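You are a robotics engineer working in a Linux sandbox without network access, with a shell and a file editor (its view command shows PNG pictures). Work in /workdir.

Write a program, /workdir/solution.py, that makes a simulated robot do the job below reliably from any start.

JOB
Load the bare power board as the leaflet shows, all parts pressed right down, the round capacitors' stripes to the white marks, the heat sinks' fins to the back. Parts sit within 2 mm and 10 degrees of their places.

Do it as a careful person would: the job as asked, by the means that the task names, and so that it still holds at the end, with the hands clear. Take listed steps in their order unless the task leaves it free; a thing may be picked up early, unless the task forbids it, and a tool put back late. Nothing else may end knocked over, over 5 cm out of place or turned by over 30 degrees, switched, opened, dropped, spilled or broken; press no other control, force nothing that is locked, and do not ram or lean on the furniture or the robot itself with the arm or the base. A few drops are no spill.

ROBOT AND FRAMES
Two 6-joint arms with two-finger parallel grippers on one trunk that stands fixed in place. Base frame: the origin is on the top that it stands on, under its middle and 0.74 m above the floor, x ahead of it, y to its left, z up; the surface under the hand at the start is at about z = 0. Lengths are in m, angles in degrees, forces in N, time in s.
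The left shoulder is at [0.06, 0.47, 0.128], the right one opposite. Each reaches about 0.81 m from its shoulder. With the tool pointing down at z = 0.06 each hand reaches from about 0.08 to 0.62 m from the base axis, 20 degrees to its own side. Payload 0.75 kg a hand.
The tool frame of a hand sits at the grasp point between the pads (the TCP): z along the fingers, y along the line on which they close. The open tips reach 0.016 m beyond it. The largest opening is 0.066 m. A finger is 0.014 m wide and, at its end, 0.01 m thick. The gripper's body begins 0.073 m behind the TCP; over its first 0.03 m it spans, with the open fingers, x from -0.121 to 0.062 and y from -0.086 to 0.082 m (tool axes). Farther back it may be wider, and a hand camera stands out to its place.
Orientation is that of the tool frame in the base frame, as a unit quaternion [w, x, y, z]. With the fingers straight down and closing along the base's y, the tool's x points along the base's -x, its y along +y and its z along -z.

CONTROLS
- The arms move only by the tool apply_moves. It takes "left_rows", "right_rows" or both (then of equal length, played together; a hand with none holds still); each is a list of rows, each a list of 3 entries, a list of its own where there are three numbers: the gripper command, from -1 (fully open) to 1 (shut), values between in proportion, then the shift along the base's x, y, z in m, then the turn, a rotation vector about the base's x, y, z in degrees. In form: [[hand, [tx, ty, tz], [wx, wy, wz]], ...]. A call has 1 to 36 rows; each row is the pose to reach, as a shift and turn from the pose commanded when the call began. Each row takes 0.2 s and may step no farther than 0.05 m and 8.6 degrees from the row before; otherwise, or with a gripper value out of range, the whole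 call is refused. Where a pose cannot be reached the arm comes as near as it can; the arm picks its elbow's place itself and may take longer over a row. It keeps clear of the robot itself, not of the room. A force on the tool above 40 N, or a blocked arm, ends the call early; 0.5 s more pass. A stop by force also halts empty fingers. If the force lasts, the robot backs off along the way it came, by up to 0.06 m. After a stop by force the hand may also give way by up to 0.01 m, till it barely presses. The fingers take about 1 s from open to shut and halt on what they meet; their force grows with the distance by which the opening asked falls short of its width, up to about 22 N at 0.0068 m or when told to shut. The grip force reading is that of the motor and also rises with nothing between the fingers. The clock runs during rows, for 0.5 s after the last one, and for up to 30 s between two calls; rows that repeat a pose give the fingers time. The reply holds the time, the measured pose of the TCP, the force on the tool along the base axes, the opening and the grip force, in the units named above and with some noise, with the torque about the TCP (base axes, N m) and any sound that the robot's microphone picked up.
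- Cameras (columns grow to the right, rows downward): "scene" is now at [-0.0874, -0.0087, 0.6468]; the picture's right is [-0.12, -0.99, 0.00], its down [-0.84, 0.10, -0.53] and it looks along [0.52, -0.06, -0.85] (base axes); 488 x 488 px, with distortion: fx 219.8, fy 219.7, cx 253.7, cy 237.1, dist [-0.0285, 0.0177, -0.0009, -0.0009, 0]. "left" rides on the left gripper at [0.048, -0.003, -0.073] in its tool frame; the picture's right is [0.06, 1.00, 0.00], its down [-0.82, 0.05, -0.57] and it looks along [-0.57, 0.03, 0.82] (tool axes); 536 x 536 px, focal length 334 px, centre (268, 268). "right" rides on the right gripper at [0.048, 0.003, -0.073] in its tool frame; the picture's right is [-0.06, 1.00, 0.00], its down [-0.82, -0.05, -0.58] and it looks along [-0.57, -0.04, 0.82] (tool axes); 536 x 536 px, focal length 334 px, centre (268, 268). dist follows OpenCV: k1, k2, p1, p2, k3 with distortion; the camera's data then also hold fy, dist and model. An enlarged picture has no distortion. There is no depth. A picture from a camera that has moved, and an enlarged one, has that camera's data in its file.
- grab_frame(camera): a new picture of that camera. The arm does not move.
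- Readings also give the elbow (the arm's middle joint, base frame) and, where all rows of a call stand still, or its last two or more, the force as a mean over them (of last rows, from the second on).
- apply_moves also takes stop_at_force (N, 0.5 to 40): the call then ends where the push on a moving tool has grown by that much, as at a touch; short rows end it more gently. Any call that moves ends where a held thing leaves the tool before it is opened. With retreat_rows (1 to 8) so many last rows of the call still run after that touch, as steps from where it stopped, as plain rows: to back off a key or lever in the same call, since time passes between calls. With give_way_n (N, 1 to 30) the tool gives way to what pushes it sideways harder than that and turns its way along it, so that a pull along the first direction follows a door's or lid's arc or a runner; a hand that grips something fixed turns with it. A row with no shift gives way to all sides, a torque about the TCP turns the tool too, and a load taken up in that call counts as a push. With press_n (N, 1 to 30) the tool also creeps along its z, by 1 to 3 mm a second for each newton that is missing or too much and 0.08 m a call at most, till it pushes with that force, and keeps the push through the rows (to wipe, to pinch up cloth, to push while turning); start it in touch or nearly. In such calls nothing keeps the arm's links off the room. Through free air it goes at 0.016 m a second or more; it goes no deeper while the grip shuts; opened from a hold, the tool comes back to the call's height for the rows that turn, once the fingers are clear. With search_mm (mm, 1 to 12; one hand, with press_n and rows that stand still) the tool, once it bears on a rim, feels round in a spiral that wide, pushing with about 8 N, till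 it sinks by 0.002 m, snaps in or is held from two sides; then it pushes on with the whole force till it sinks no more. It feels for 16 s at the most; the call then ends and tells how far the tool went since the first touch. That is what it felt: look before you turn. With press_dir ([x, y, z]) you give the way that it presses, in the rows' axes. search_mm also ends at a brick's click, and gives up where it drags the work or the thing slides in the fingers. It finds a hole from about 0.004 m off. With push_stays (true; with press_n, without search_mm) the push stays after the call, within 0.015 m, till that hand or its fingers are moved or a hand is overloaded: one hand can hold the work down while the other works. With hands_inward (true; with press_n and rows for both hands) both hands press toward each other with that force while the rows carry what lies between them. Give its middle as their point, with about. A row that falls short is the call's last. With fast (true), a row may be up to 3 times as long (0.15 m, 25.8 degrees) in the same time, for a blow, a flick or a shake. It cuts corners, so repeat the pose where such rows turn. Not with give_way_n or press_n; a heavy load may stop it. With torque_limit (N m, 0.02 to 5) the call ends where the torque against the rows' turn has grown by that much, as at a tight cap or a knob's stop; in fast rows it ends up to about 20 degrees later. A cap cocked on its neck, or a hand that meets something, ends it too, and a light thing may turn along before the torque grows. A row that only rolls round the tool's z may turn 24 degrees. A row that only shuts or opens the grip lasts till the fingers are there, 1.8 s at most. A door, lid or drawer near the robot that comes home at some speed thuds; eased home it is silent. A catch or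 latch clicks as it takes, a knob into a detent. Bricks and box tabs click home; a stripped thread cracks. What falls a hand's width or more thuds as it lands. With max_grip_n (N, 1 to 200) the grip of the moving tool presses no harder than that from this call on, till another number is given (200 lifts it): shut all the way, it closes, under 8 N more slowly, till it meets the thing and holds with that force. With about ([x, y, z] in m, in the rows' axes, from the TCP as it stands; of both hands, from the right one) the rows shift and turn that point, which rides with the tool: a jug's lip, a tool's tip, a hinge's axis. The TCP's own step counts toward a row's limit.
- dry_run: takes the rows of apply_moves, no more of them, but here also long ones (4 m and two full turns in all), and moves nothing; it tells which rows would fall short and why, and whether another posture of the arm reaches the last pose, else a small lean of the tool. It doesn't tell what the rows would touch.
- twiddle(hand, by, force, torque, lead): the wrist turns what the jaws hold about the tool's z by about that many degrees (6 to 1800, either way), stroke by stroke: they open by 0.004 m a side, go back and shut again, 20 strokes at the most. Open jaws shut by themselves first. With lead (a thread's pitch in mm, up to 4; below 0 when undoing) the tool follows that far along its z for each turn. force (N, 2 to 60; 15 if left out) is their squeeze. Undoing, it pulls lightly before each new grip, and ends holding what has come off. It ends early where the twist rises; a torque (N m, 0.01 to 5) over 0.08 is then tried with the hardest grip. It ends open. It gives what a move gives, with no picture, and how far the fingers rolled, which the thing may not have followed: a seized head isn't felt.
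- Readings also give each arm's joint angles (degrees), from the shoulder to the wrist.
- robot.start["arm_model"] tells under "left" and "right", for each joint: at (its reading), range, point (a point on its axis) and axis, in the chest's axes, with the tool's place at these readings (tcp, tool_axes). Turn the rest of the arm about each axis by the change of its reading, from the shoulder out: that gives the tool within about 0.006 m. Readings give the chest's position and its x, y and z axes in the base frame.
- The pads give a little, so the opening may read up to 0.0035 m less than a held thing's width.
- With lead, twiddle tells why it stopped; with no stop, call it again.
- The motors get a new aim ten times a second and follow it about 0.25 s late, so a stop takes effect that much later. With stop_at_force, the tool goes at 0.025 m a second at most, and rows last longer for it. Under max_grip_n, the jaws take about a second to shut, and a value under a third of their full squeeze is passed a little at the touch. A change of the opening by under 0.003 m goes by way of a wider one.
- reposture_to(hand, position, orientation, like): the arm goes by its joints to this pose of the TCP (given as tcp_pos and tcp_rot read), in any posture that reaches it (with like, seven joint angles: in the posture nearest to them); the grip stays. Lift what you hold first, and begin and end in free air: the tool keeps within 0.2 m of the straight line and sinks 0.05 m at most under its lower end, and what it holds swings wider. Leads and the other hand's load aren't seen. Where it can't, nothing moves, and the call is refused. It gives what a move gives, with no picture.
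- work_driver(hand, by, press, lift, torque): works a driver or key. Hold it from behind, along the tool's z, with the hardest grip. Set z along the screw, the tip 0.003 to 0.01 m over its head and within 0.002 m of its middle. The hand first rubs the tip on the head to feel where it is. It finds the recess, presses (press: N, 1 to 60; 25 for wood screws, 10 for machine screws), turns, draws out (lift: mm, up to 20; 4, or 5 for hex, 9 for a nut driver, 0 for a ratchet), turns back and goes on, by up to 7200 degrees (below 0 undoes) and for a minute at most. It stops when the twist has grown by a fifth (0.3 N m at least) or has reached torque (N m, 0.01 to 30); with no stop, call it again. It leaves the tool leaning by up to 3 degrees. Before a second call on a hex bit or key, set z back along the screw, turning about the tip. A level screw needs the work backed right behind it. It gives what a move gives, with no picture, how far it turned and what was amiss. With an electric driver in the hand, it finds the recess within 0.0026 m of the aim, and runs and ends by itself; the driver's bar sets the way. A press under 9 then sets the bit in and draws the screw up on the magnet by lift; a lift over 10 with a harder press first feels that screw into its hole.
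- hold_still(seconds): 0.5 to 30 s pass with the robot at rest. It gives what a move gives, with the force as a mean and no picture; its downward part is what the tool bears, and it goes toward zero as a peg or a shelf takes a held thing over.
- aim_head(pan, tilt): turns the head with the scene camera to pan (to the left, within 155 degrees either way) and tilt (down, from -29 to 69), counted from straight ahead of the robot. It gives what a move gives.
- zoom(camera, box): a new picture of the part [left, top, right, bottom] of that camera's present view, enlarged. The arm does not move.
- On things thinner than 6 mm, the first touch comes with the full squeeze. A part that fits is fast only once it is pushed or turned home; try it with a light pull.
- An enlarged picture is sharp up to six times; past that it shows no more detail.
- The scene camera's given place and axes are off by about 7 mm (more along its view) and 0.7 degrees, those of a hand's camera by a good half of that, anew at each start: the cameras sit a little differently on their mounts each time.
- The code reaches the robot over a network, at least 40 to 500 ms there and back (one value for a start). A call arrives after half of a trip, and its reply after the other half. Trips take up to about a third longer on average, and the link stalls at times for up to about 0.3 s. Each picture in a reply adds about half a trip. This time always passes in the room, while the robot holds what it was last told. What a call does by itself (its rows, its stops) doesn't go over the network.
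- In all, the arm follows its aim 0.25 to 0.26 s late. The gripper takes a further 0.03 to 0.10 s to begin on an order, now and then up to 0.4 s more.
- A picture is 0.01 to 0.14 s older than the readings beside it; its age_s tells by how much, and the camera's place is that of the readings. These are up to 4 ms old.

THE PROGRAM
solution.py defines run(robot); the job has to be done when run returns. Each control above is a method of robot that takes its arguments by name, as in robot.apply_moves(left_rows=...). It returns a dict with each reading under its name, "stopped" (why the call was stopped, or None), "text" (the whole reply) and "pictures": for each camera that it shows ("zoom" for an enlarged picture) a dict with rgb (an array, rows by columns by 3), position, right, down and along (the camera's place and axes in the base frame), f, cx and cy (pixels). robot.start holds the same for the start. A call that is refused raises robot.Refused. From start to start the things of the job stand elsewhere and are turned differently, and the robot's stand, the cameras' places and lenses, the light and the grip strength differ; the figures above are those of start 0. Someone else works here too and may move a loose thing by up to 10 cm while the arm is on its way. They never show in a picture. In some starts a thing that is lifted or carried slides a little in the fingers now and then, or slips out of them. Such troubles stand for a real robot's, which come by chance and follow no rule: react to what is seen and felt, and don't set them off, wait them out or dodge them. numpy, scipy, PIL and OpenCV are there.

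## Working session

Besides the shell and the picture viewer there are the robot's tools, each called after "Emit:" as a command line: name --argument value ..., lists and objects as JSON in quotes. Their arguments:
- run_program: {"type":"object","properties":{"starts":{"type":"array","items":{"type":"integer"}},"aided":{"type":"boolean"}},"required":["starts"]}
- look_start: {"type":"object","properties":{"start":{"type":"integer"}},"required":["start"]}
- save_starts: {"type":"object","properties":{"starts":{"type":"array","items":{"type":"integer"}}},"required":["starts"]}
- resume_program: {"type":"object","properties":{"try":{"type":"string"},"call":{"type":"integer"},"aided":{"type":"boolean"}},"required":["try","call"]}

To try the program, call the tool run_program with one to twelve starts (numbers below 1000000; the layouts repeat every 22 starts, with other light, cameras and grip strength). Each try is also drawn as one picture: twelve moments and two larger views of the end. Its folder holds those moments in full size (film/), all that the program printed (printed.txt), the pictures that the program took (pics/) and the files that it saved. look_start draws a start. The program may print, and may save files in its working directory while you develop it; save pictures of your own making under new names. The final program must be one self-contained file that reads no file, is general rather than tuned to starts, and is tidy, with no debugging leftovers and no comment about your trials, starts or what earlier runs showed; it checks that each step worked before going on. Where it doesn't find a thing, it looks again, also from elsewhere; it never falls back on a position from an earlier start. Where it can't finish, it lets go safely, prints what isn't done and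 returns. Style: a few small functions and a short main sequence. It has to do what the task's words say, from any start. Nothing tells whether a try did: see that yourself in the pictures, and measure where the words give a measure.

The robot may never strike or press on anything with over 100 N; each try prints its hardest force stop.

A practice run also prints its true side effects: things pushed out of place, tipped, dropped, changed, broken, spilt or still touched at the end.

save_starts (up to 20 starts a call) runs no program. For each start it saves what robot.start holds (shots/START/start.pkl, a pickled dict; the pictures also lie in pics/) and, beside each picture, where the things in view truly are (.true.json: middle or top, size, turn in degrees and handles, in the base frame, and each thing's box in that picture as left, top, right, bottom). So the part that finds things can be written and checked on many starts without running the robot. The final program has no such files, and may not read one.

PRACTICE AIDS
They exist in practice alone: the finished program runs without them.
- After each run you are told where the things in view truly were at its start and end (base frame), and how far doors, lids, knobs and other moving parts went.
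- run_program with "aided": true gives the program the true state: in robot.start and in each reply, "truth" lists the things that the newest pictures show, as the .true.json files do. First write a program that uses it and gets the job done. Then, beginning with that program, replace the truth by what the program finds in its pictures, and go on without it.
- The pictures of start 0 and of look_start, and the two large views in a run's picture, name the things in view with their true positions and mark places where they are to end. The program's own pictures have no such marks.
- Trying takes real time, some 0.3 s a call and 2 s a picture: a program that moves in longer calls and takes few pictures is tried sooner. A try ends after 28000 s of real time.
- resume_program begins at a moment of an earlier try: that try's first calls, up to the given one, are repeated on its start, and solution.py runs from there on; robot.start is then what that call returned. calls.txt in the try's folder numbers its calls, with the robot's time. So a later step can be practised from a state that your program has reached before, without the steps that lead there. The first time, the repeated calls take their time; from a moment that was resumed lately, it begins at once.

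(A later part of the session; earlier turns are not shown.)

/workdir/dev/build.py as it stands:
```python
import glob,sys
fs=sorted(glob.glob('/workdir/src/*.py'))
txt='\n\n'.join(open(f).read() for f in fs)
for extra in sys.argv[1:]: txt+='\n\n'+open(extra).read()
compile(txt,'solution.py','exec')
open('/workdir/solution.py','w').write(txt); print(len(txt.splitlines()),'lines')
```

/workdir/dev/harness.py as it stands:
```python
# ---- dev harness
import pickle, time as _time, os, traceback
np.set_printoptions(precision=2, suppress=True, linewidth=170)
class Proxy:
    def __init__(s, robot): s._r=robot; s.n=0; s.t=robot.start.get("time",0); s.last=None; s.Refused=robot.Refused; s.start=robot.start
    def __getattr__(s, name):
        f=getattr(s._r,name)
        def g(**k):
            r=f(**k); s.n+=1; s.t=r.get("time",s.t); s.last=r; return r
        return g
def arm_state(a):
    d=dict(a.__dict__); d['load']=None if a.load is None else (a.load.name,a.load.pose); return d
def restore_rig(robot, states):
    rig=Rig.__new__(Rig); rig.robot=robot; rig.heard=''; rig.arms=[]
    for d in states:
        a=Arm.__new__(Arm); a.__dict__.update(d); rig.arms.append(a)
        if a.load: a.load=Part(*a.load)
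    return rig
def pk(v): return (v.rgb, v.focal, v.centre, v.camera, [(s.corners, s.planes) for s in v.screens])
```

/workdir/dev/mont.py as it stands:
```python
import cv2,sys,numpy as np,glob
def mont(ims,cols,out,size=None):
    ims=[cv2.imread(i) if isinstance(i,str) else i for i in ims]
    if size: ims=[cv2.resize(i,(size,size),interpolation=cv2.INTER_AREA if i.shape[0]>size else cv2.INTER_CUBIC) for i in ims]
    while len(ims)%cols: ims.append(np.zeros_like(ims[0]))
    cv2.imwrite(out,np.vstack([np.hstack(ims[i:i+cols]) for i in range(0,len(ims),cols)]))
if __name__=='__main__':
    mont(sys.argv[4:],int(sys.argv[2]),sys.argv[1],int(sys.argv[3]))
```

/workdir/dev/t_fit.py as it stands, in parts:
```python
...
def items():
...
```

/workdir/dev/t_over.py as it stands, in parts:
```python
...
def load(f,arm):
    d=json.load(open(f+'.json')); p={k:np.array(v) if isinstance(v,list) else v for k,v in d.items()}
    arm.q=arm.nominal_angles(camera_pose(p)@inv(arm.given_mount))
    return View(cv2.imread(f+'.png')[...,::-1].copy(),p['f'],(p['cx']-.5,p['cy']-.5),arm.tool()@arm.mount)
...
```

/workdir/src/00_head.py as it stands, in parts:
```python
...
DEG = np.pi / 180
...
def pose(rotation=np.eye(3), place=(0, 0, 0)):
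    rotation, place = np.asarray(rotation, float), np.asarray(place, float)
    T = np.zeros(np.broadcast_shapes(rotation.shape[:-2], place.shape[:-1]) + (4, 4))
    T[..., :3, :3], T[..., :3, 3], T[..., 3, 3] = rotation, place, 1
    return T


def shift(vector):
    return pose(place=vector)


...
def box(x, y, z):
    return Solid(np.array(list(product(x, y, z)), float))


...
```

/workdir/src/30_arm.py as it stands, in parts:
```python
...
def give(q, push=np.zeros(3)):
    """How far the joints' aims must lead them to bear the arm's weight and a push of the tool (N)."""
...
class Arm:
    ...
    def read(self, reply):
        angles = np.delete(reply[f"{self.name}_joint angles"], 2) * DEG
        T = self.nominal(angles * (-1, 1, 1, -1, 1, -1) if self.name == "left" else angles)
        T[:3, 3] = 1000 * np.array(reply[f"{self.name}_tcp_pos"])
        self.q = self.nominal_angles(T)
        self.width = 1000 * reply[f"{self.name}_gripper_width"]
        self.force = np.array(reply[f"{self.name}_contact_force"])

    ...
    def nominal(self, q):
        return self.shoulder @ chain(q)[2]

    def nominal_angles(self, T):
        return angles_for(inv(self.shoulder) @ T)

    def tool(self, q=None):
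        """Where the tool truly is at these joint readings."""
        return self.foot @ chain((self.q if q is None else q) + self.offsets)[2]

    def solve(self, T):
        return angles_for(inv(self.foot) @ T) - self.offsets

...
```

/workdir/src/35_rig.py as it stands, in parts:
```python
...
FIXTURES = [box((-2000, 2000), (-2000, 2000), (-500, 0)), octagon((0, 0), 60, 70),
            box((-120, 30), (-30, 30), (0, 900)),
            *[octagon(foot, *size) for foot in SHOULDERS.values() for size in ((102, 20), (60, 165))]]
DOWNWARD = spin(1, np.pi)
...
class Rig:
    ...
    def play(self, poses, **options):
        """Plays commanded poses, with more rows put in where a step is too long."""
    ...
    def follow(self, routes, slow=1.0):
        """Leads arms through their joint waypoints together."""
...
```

View /tmp/a.png

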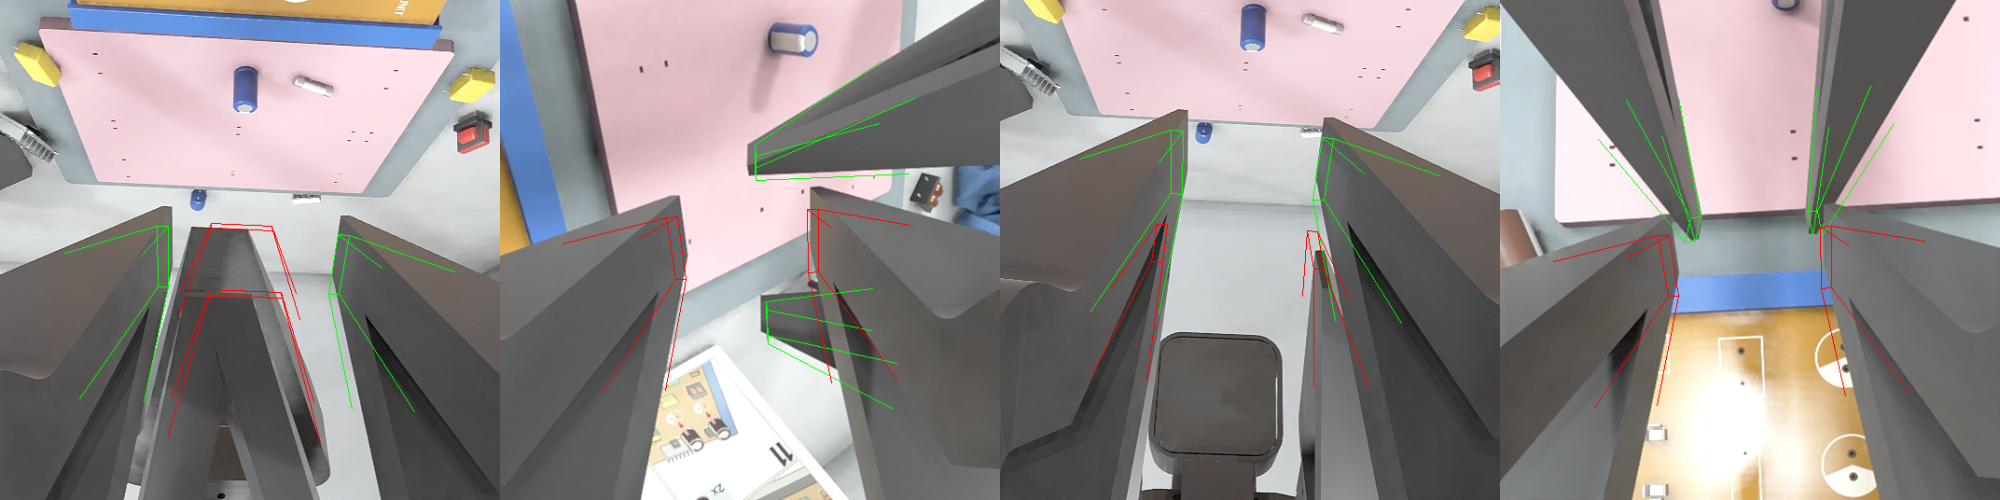

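```bash
cd /workdir && sed -n '/^def run/,$p' runs/009_start1/solution.py | head -70; ls runs/009_start1; cat dev/st2.py
```

```text
def run(robot):
    x=X(robot)
    b=[t for t in robot.start['truth'] if 'board' in t['name']][0]; C=np.array(b['centre']); C[2]=0.04
    qc={h:ik(h,*x.pose(h))[0] for h in SH}; moves=[]
    def goq(h,q,g=1,tag='',extra=0,**kw):
        p0,R0=fk(h,qc[h])
        for n in range(1,60):
            P,R=fk(h,qc[h]+(q-qc[h])*np.linspace(0,1,n+1)[:,None])
            if np.linalg.norm(np.diff(P,axis=0),axis=1).max()<0.048 and np.degrees((Rot.from_matrix(R[1:])*Rot.from_matrix(R[:-1]).inv()).magnitude().max())<8.3: break
        if n>36: goq(h,(q+qc[h])/2); goq(h,q); return
        rows=[[g,(P[i]-p0).tolist(),Rot.from_matrix(R[i]@R0.T).as_rotvec(degrees=True).tolist()] for i in list(range(1,n+1))+[n]*extra]
        r=x.upd(robot.apply_moves(**{h+'_rows':rows},**kw)); qc[h]=q
        moves.append((h,q,{k:v for k,v in r.items() if k not in('pictures','truth')},tag))
        if r['stopped']: print(r['stopped'])
        return r
    home={h:ik(h,np.array([0.28,0.42*np.sign(SH[h][1]),0.25]),DOWN)[0] for h in SH}
    for h in SH: goq(h,home[h])
    h='left' if C[1]>0 else 'right'; sg=1 if h=='left' else -1
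    p=C+[-0.01,sg*0.075,0.07]
    goq(h,ik(h,p,DOWN)[0],tag='arrive')
    for i in range(5): goq(h,qc[h],tag='hold')
    for d in [1]*12+[-1]*14: goq(h,qc[h]+np.radians(0.2*d),tag='step')
    for i in range(3): goq(h,qc[h],tag='hold')
    for d in [2,-2,2,-2]:
        goq(h,qc[h]+np.radians(d),tag='big'); goq(h,qc[h],tag='hold')
    goq(h,ik(h,p+[0,0,.02],DOWN)[0],tag='up')
    for z in np.r_[-0.035,np.arange(-0.040,-0.085,-0.003)]:
        r=goq(h,ik(h,p+[0,0,z],DOWN)[0],tag='down')
        if r['stopped'] or r[h+'_contact_force'][2]>28: break
    goq(h,ik(h,p+[0,0,-0.035],DOWN)[0],tag='up')
    r=goq(h,qc[h],tag='press',extra=14,press_n=10); print(r['text'])
    r=goq(h,qc[h],tag='hold'); r=goq(h,qc[h],tag='press',extra=8,press_n=20); r=goq(h,qc[h],tag='hold')
    goq(h,ik(h,p+[0,0,0.02],DOWN)[0],tag='up')
    pickle.dump((moves,b),open('moves.pkl','wb'))
calls.txt
film
film.png
moves.pkl
pics
printed.txt
solution.py
import pickle,sys,numpy as np
sys.path.insert(0,'dev'); from kin0 import *
np.set_printoptions(precision=2,suppress=True,linewidth=200)
for s in(1,8):
    mv,b=pickle.load(open(f'runs/009_start{s}/moves.pkl','rb')); h='left'
    for i,(hh,qc,r,tag) in enumerate(mv[2:]):
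        q=ik(h,np.array(r[h+'_tcp_pos'])-[0,0,.00035],fk(h,joints(h,r))[1])[0]
        if i==0: q0=q; c0=qc
        if s==8 and (tag in('step',) and i%2 or tag=='hold'): continue
        if i<43: print(tag[:4],'%.1f'%r['time'],'%.1f'%np.degrees(qc-c0)[0],np.degrees(q-q0),np.array(r[h+'_contact_force']))
        else: print(tag[:4],'%.1f'%r['time'],'%.0f'%(fk(h,qc)[0][2]*1e3),np.array(r[h+'_tcp_pos'])*1e3,np.degrees(q-qc),np.array(r[h+'_contact_force']))
```

```bash
cd /workdir && python3 dev/st2.py | head -44; cat runs/009_start1/printed.txt | head -30
```

```text
arri 7.3 0.0 [0. 0. 0. 0. 0. 0.] [-4.7  7.5 -1.2]
hold 8.2 0.0 [ 0.01  0.14 -0.21  0.    0.07 -0.09] [-4.4  6.4 -0.3]
hold 9.1 0.0 [ 0.01  0.14 -0.22  0.    0.08 -0.09] [-4.4  6.2 -0.1]
hold 10.0 0.0 [ 0.03  0.11 -0.17  0.   -0.03 -0.07] [-5.3  6.3  0.2]
hold 10.9 0.0 [ 0.03  0.2  -0.33  0.    0.12 -0.07] [-4.5  4.7  0. ]
hold 11.8 0.0 [ 0.03  0.23 -0.38  0.    0.16 -0.07] [-4.3  5.5 -0.3]
step 12.7 0.2 [ 0.21  0.24 -0.39  0.2  -0.15 -0.19] [ 1.7 -1.8  2.6]
step 13.7 0.4 [ 0.42  0.33 -0.09  0.5  -0.25  0.02] [-0.3  0.6  1.3]
step 14.6 0.6 [ 0.75  0.39  0.34  0.5  -0.23  0.35] [-2.   1.4  0.9]
step 15.5 0.8 [ 0.77  0.52  0.76  0.9  -0.07  0.37] [ 0.3 -1.7  2.1]
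step 16.4 1.0 [1.13 0.63 1.   0.9  0.07 0.72] [ 0.  -1.5  3.5]
step 17.3 1.2 [1.19 0.82 1.13 1.3  0.35 0.69] [ 0.6 -0.6  2.2]
step 18.3 1.4 [1.62 1.25 1.17 1.3  0.87 1.22] [-1.2  1.1  0.6]
step 19.3 1.6 [1.59 1.43 1.21 1.7  1.06 1.18] [-1.4  1.5  1.1]
step 20.2 1.8 [1.99 1.53 1.38 1.7  1.19 1.5 ] [ 0.9 -0.8  2.9]
step 21.1 2.0 [1.99 1.69 1.68 2.1  1.14 1.59] [ 0.1 -0.5  1.8]
step 22.0 2.2 [2.42 1.83 1.97 2.1  1.29 2.01] [1.3 0.3 2.5]
step 22.9 2.4 [2.42 2.28 1.98 2.4  1.84 2.12] [-0.7  0.   1.7]
step 23.9 2.2 [2.42 2.28 1.99 2.4  1.83 2.02] [ 1.1 -0.4  1.7]
step 24.8 2.0 [2.29 2.29 1.99 2.3  1.61 1.99] [-0.7  1.4  1. ]
step 25.7 1.8 [2.09 2.35 1.69 2.1  1.55 1.4 ] [-0.2  0.6 -0.2]
step 26.6 1.6 [1.91 2.26 1.81 2.   1.13 1.31] [-2.1  2.2 -1.2]
step 27.6 1.4 [1.87 2.29 1.28 1.5  1.24 1.17] [ 0.2 -0.3 -0.6]
step 28.6 1.2 [1.43 2.29 1.21 1.6  0.9  0.73] [ 1.6 -2.2 -1.2]
step 29.5 1.0 [1.46 2.23 1.31 1.21 0.56 0.86] [ 1.2 -1.1 -3.6]
step 30.4 0.8 [1.11 2.16 1.25 1.   0.39 0.61] [ 2.1 -2.8 -3.7]
step 31.3 0.6 [0.97 1.98 0.9  0.8  0.12 0.47] [ 3.4 -4.6 -1.8]
step 32.2 0.4 [0.8  1.92 0.65 0.6  0.03 0.4 ] [ 1.  -2.3 -4.4]
step 33.1 0.2 [0.51 1.87 0.22 0.4  0.11 0.21] [ 1.4 -2.5 -4.3]
step 34.0 0.0 [ 0.33  1.38  0.21  0.3  -0.49 -0.47] [ 3.9 -5.3 -2.6]
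step 35.0 -0.2 [ 0.18  1.17 -0.04  0.1  -0.64 -0.62] [ 3.4 -4.7 -1.8]
step 35.9 -0.4 [-0.15  0.99 -0.09 -0.   -0.89 -0.95] [ 4.  -4.1 -2.6]
hold 36.8 -0.4 [-0.15  1.   -0.17 -0.   -0.83 -0.95] [ 3.4 -3.6 -1.9]
hold 37.7 -0.4 [-0.15  1.06 -0.31 -0.   -0.75 -0.95] [ 3.8 -4.3 -2.8]
hold 38.7 -0.4 [-0.15  1.07 -0.4   0.   -0.66 -0.95] [ 3.7 -4.3 -2.5]
big 39.6 1.6 [1.99 1.29 1.23 1.3  0.78 1.39] [ 1.6 -0.2  1.3]
hold 40.5 1.6 [2.01 1.29 1.35 1.3  0.75 1.41] [-0.1 -0.8  1.5]
big 41.4 -0.4 [-0.3   1.02 -0.03  0.   -0.69 -0.7 ] [ 1.  -1.5 -4.1]
hold 42.4 -0.4 [-0.33  0.99 -0.09 -0.   -0.69 -0.73] [ 1.3 -0.9 -3.3]
big 43.3 1.6 [1.81 1.17 1.31 1.6  0.81 1.  ] [-0.2  0.4  1.4]
hold 44.2 1.6 [1.82 1.15 1.43 1.7  0.82 1.01] [ 0.5 -0.9  1.9]
big 45.3 -0.4 [-0.31  1.05 -0.42  0.   -0.43 -0.61] [ 3.1 -2.2 -2.9]
hold 46.3 -0.4 [-0.3   0.99 -0.47 -0.1  -0.62 -0.7 ] [ 2.1 -4.2 -1.7]
up 47.2 130 [336.2  92.4 117.9] [-0.12  0.6   1.46 -0.2  -0.67  0.08] [ 0.3 -1.4 -3.7]
time: 65.8
left_tcp_pos: [0.3381, 0.0916, 0.052]
left_tcp_rot: [0.003, 0.001, 1.0, -0.006]
left_contact_force: [-2.6, 2.9, 10.1]
left_mean force: [-0.64, 0.57, 7.6]
left_wrist_torque: [0.05, 0.07, 0.01]
left_gripper_width: 0.0
left_grip_force: 22.3
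left_joint angles: [53.6, 27.2, 0.0, 85.5, 0.2, 66.6, 53.5]
left_elbow: [0.1734, 0.3169, 0.368]
right_tcp_pos: [0.2782, -0.4202, 0.2531]
right_tcp_rot: [-0.001, 0.001, 1.0, 0.004]
right_contact_force: [0.3, 0.5, 0.0]
right_mean force: [0.73, 0.3, 0.2]
right_wrist_torque: [0.02, 0.03, 0.01]
right_gripper_width: 0.0
right_grip_force: 24.5
right_joint angles: [12.4, -25.4, 0.0, 110.0, 0.5, 95.4, 12.5]
right_elbow: [-0.0121, -0.4882, 0.4257]
left joints allow a turn about the tool's z of: [220.0, -120.0]
chest position: [-0.0001, 0.0001, 0.1279]
chest axes: [[1.0, 0.0, 0.0001], [0.0, 1.0, 0.0], [-0.0001, 0.0, 1.0]]
```

```bash
cd /workdir && cat > dev/exp2.py <<'E'
def run(robot):
    robot=Proxy(robot); board,st=pickle.load(open('/workdir/runs/011_start0/cal.pkl','rb')); rig=restore_rig(robot,st)
    solids = FIXTURES + [box((60, 900), (-900, 900), (0, 75))]
    L,R=rig.arms; log=[]
    def note(tag):
        log.append((tag,robot.t,[(a.q.copy(),a.nominal_angles(a.aim),a.lag.copy(),a.force.copy()) for a in rig.arms]))
    def still(t,tag):
        r=robot.hold_still(seconds=t)
        for a in rig.arms: a.read(r)
        note(tag)
    goal={L:np.array([-49,12,86,-37,49,55])*DEG,R:R.solve(pose(DOWNWARD,(360,-150,110)))}
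    for k,(dz,relax) in enumerate(((30,0),(-30,0),(30,1),(-30,1))):
        rig.follow({a:[a.solve(shift(dz*Z)@a.tool(q))] for a,q in goal.items()})
        rig.follow({a:[q] for a,q in goal.items()}); note('arrive')
        if relax:
            rig.play({a:[a.nominal(a.nominal_angles(a.aim)-a.lag)] for a in rig.arms}); note('relax')
        if k%2:
            for i in range(6): rig.play({a:[a.aim] for a in rig.arms}); note('zero')
        for t in (1,2,4,8,8): still(t,'still')
    rng=np.random.default_rng(0)
    for i in range(60):
        rig.play({a:[a.nominal(q+give(q)+rng.normal(size=6)*np.array([.5,1.2,.8,.6,.6,.6])*DEG)]*int(1+i//30) for a,q in goal.items()}); note('rand')
    pickle.dump(log,open('log.pkl','wb'))
E
python3 dev/build.py dev/harness.py dev/exp2.py
```

```text
1270 lines
```

Emit:
resume_program --try "011_start0" --call 32

```text
start 0: the program ran to its end; ended at 288 s after 102 calls; force stops 0; side effects: none; picture: runs/012_start0/film.png
truly, at the start (base frame, m): bare power board middle [0.35, -0.085, 0.026], turned -90.0 degrees; main transformer middle [0.278, 0.377, 0.02], turned 163.0 degrees; standby transformer middle [0.53, -0.374, 0.012], turned -120.0 degrees; output capacitor middle [0.35, -0.3, 0.025], turned -90.0 degrees; output capacitor middle [0.319, -0.559, 0.008], turned -6.0 degrees; output capacitor middle [0.35, 0.215, 0.025], turned -90.0 degrees; line choke middle [0.498, 0.4, 0.009], turned 140.0 degrees; ring choke middle [0.13, -0.312, 0.012], turned -128.0 degrees; mains capacitor middle [0.499, -0.306, 0.013], turned 78.0 degrees; mains capacitor middle [0.216, -0.301, 0.017], turned -74.0 degrees; relay middle [0.168, -0.342, 0.011], turned 64.0 degrees; bridge rectifier middle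 [0.322, 0.347, 0.01], turned 91.0 degrees; mains header middle [0.243, 0.353, 0.012], turned 75.0 degrees; output header middle [0.429, -0.548, 0.005], turned -160.0 degrees; heat sink middle [0.523, 0.245, 0.017], turned 97.0 degrees; heat sink middle [0.182, -0.422, 0.012], turned -72.0 degrees
truly, at the end (base frame, m): bare power board middle [0.35, -0.085, 0.026], turned -90.0 degrees; main transformer middle [0.278, 0.377, 0.02], turned 163.0 degrees; standby transformer middle [0.53, -0.374, 0.012], turned -120.0 degrees; output capacitor middle [0.35, -0.3, 0.025], turned -90.0 degrees; output capacitor middle [0.319, -0.559, 0.008], turned -6.0 degrees; output capacitor middle [0.35, 0.215, 0.025], turned -90.0 degrees; line choke middle [0.498, 0.4, 0.009], turned 140.0 degrees; ring choke middle [0.13, -0.312, 0.012], turned -128.0 degrees; mains capacitor middle [0.499, -0.306, 0.013], turned 78.0 degrees; mains capacitor middle [0.216, -0.301, 0.017], turned -74.0 degrees; relay middle [0.168, -0.342, 0.011], turned 64.0 degrees; bridge rectifier middle [0.322, 0.347, 0.01], turned 91.0 degrees; mains header middle [0.243, 0.353, 0.012], turned 75.0 degrees; output header middle [0.429, -0.548, 0.005], turned -160.0 degrees; heat sink middle [0.523, 0.245, 0.017], turned 97.0 degrees; heat sink middle [0.182, -0.422, 0.012], turned -72.0 degrees
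```

```bash
cd /workdir/dev && cat > t_creep.py <<'E'
from lib import *
log=pickle.load(open('../runs/012_start0/log.pkl','rb'))
for tag,t,A in log:
    if tag=='rand': break
    print(tag[:4],'%.0f'%t,*[((aim-q-give(q))/DEG) for q,aim,lag,f in A],A[0][3],A[1][3])
E
python3 t_creep.py | tr -s ' '
```

```text
arri 84 [-0. 0.53 0.68 -0.23 -0.47 0.22] [-0.11 0.96 0.15 0.11 0.12 0.27] [ 0.6 -0.6 3.4] [0.4 1.3 3.6]
stil 86 [-0.05 0.56 0.53 -0.09 -0.38 0.14] [-0.11 0.81 0.11 0.11 0.12 0.17] [0.8 0. 3.5] [-0.2 0. 2.7]
stil 89 [-0. 0.49 0.5 -0.16 -0.43 0.27] [-0.1 0.78 0.01 0.11 0.24 0.08] [-0.1 -0.7 2.3] [-1.4 0. 2.5]
stil 94 [-0.03 0.51 0.36 -0.09 -0.36 0.16] [-0.09 0.65 0.06 0.11 0.11 0.09] [-0.4 0.4 2. ] [-0.7 0.1 1.8]
stil 102 [-0.02 0.4 0.28 -0.1 -0.26 0.17] [-0.06 0.54 0. 0.11 0.19 0.11] [-0.6 1.4 0.5] [-0.9 -0.5 0.8]
stil 111 [-0.04 0.36 0.22 0.01 -0.26 0.14] [-0.06 0.54 -0.13 0.11 0.31 0.12] [-0.4 0.4 -0.5] [-1.5 -0.2 0.8]
arri 114 [-0.01 -0.86 -0.33 0.48 0.12 -0.2 ] [-0.05 -0.8 -0.51 0.11 0.34 -0.27] [ 0.1 -0.9 -4.3] [ 0.1 1. -4.8]
zero 115 [ 0.01 -0.82 -0.27 0.37 0.04 -0.18] [-0.05 -0.74 -0.51 0.11 0.38 -0.27] [ 2. -1.3 -3.9] [ 0.1 0.5 -5. ]
zero 116 [ 0.01 -0.81 -0.2 0.32 -0.03 -0.1 ] [-0.05 -0.73 -0.5 0.11 0.36 -0.27] [ 1.5 -2. -3.5] [ 0.5 1.3 -5.3]
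zero 118 [-0. -0.77 -0.18 0.41 0.08 -0.24] [-0.04 -0.68 -0.49 0.11 0.41 -0.26] [ 1.5 -2.6 -3.9] [ 1.3 1.3 -4.3]
zero 119 [-0.02 -0.81 -0.02 0.36 -0.13 -0.16] [-0.05 -0.61 -0.51 0.11 0.45 -0.27] [ 2.2 -1.9 -3.2] [ 2.1 0.5 -4.7]
zero 120 [-0.05 -0.79 0.02 0.34 -0.2 -0.14] [-0.05 -0.61 -0.42 0.11 0.37 -0.27] [ 2.4 -3.1 -3.8] [ 1.8 2.7 -3.9]
zero 121 [-0.05 -0.78 0.08 0.3 -0.25 -0.08] [-0.06 -0.57 -0.43 0.11 0.43 -0.28] [ 1.8 -3.3 -2.9] [ 2.7 3.4 -3.3]
stil 122 [-0.06 -0.61 -0.13 0.43 -0.06 -0.28] [-0.06 -0.57 -0.33 0.11 0.33 -0.28] [ 2.1 -2.4 -2.5] [ 1.6 3. -2.7]
stil 125 [-0.02 -0.59 0.03 0.32 -0.18 -0.1 ] [-0.05 -0.52 -0.18 0.11 0.14 -0.27] [ 2.7 -3.2 -2.4] [ 3. 2.6 -2.5]
stil 130 [-0.04 -0.46 -0.07 0.42 -0.05 -0.25] [-0.05 -0.35 -0.31 0.11 0.4 -0.17] [ 3.4 -2.4 -1.7] [ 3. 3. -3.4]
stil 139 [-0.05 -0.39 0.13 0.28 -0.22 -0.1 ] [-0.04 -0.26 -0.2 0.11 0.29 -0.16] [ 0.2 -1.6 -1.8] [ 1.4 1.9 -1.7]
stil 148 [-0.06 -0.26 0.16 0.31 -0.19 -0.14] [-0.07 -0.2 -0.09 0.11 0.23 -0.19] [ 1.9 -0.8 -1.3] [ 1.5 0.7 -1.1]
arri 151 [-0.08 0.58 0.32 0.02 0.09 0.03] [ 0.03 0.73 0.42 -0.09 -0.02 0.01] [ 0.9 -0.5 3.7] [0.5 1.2 3.6]
rela 152 [ 0.04 -0.12 -0.2 -0. 0.16 0.04] [ 0.1 -0.01 -0.06 -0.04 0.25 0.12] [-2.9 3. -3.3] [0.6 0. 0. ]
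stil 154 [ 0.03 -0.17 -0.01 -0.07 -0.06 0.14] [ 0.1 -0.01 -0.06 -0.04 0.25 0.12] [-1.8 2.5 -2.3] [0.9 1.7 0.2]
stil 156 [ 0.04 -0.16 0.13 -0.2 -0.09 0.18] [ 0.1 0.06 -0.15 -0.04 0.37 0.12] [-0.6 0.7 -2. ] [0.3 1.6 1.3]
stil 161 [ 0.08 -0.11 0.08 -0.12 0.1 0.07] [ 0.1 0.06 -0.11 -0.04 0.34 0.13] [-0.6 0.5 -0.5] [ 0.8 1. -0.7]
stil 170 [ 0.04 -0.04 0.13 -0.11 0.05 0.05] [ 0.11 -0.03 0.03 -0.04 0.18 0.24] [ 0.7 0.8 -0.9] [1.5 1.1 0.4]
stil 179 [ 0.05 -0.04 0.21 -0.16 -0. 0.13] [ 0.11 0.05 -0.04 -0.04 0.28 0.24] [ 0.3 -0.8 -0.5] [0.8 0.1 0.2]
arri 182 [ 0.02 -0.89 -0.32 0.37 0. -0.02] [ 0.02 -0.74 -0.72 -0.09 0.7 -0.1 ] [ 0.8 -1. -4.1] [ 0.7 0.3 -5.5]
rela 183 [ 0.11 -0.02 0.12 0.05 -0.11 -0.07] [ 0.11 0.01 -0.24 0.06 0.31 -0.26] [ 1.6 -1.5 0.6] [-2.4 -3. -3.2]
zero 184 [ 0.09 -0.01 0.13 0.05 -0.14 -0.08] [ 0.11 0.02 -0.2 0.06 0.06 -0.26] [ 0.8 -0.3 -0.4] [-4.1 -4.9 -2.5]
zero 185 [ 0.09 -0.01 0.13 0.05 -0.14 -0.08] [ 0.11 0.02 -0.13 0.06 -0.01 -0.26] [ 0.2 -1.3 0.1] [-3.1 -3.6 -3.4]
zero 186 [ 0.11 0.04 0.04 0.06 -0. -0.08] [ 0.1 0.05 -0.14 0.06 0.07 -0.27] [ 1.2 -1.7 0.2] [-3.4 -3.7 -2.5]
zero 188 [ 0.1 0.03 0.08 0.05 -0.03 -0.08] [ 0.1 0.04 -0.07 0.06 0.01 -0.27] [ 0.9 -0.6 -0.3] [-2.9 -3.3 -2.1]
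zero 188 [ 0.1 0.03 0.08 0.05 -0.03 -0.08] [ 0.1 0.02 -0.02 0.06 -0.02 -0.27] [ 0.8 -2.1 -0.1] [-2.5 -2.4 -2.4]
zero 190 [ 0.1 0.03 0.09 0.04 -0.04 -0.06] [ 0.1 0.02 0.03 0.06 -0.06 -0.28] [ 1.7 -0.2 0.8] [-3.3 -2.9 -1.5]
stil 191 [ 0.09 0.02 0.11 0.04 -0.05 -0.07] [ 0.1 0.07 -0.01 0.06 0.02 -0.28] [ 1.1 0.5 -1. ] [-0.4 -0.3 -0.1]
stil 194 [ 0.07 0.03 0.12 0.05 -0.08 -0.07] [ 0.12 0.03 0.06 0.06 -0.01 -0.25] [ 0.8 -0.6 0.6] [ 0.4 -0.2 -0.6]
stil 199 [ 0.06 0.02 0.16 0.04 -0.1 -0.07] [ 0.15 0.02 0.13 -0.04 -0.06 -0.22] [ 0.7 -0.5 0.6] [-0.1 -0.4 -0.7]
stil 208 [ 0.09 0.08 0.13 -0.1 -0.01 -0.01] [ 0.14 0.08 0.07 -0.04 0.03 -0.13] [ 0.5 -0.2 -0.1] [ 0.6 -0.4 0.1]
stil 217 [ 0.1 0.1 0.12 -0.06 0.07 -0.06] [ 0.12 0.06 0.12 -0.04 0. -0.15] [ 0.3 -0.5 -0.6] [-0.1 0.8 -0.2]
```

```bash
cd /workdir/dev && cat > t_creep2.py <<'E'
from lib import *
log=pickle.load(open('../runs/012_start0/log.pkl','rb')); i0=[l[0] for l in log].index('rand')
im=np.full((640,1920,3),255,np.uint8)
for a in(0,1):
  for j in range(6):
    ox,oy=160+320*j,160+320*a
    for k in range(-4,5):
        cv2.line(im,(ox-150,oy+k*35),(ox+150,oy+k*35),(200,)*3 if k else (0,0,0)); cv2.line(im,(ox+k*35,oy-150),(ox+k*35,oy+150),(200,)*3 if k else (0,0,0))
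    for i in range(i0,len(log)):
        q0=log[i-1][2][a][0]; q,aim=log[i][2][a][:2]
        e0=(aim-q0-give(q))[j]/DEG; e=(aim-q-give(q))[j]/DEG
        cv2.circle(im,(int(ox+np.clip(e0*35,-150,150)),int(oy-e*140)),3,(0,0,255) if i-i0<30 else (255,0,0),-1)
cv2.imwrite('/tmp/a.png',im)
E
python3 t_creep2.py
```

```text
(no output)
```

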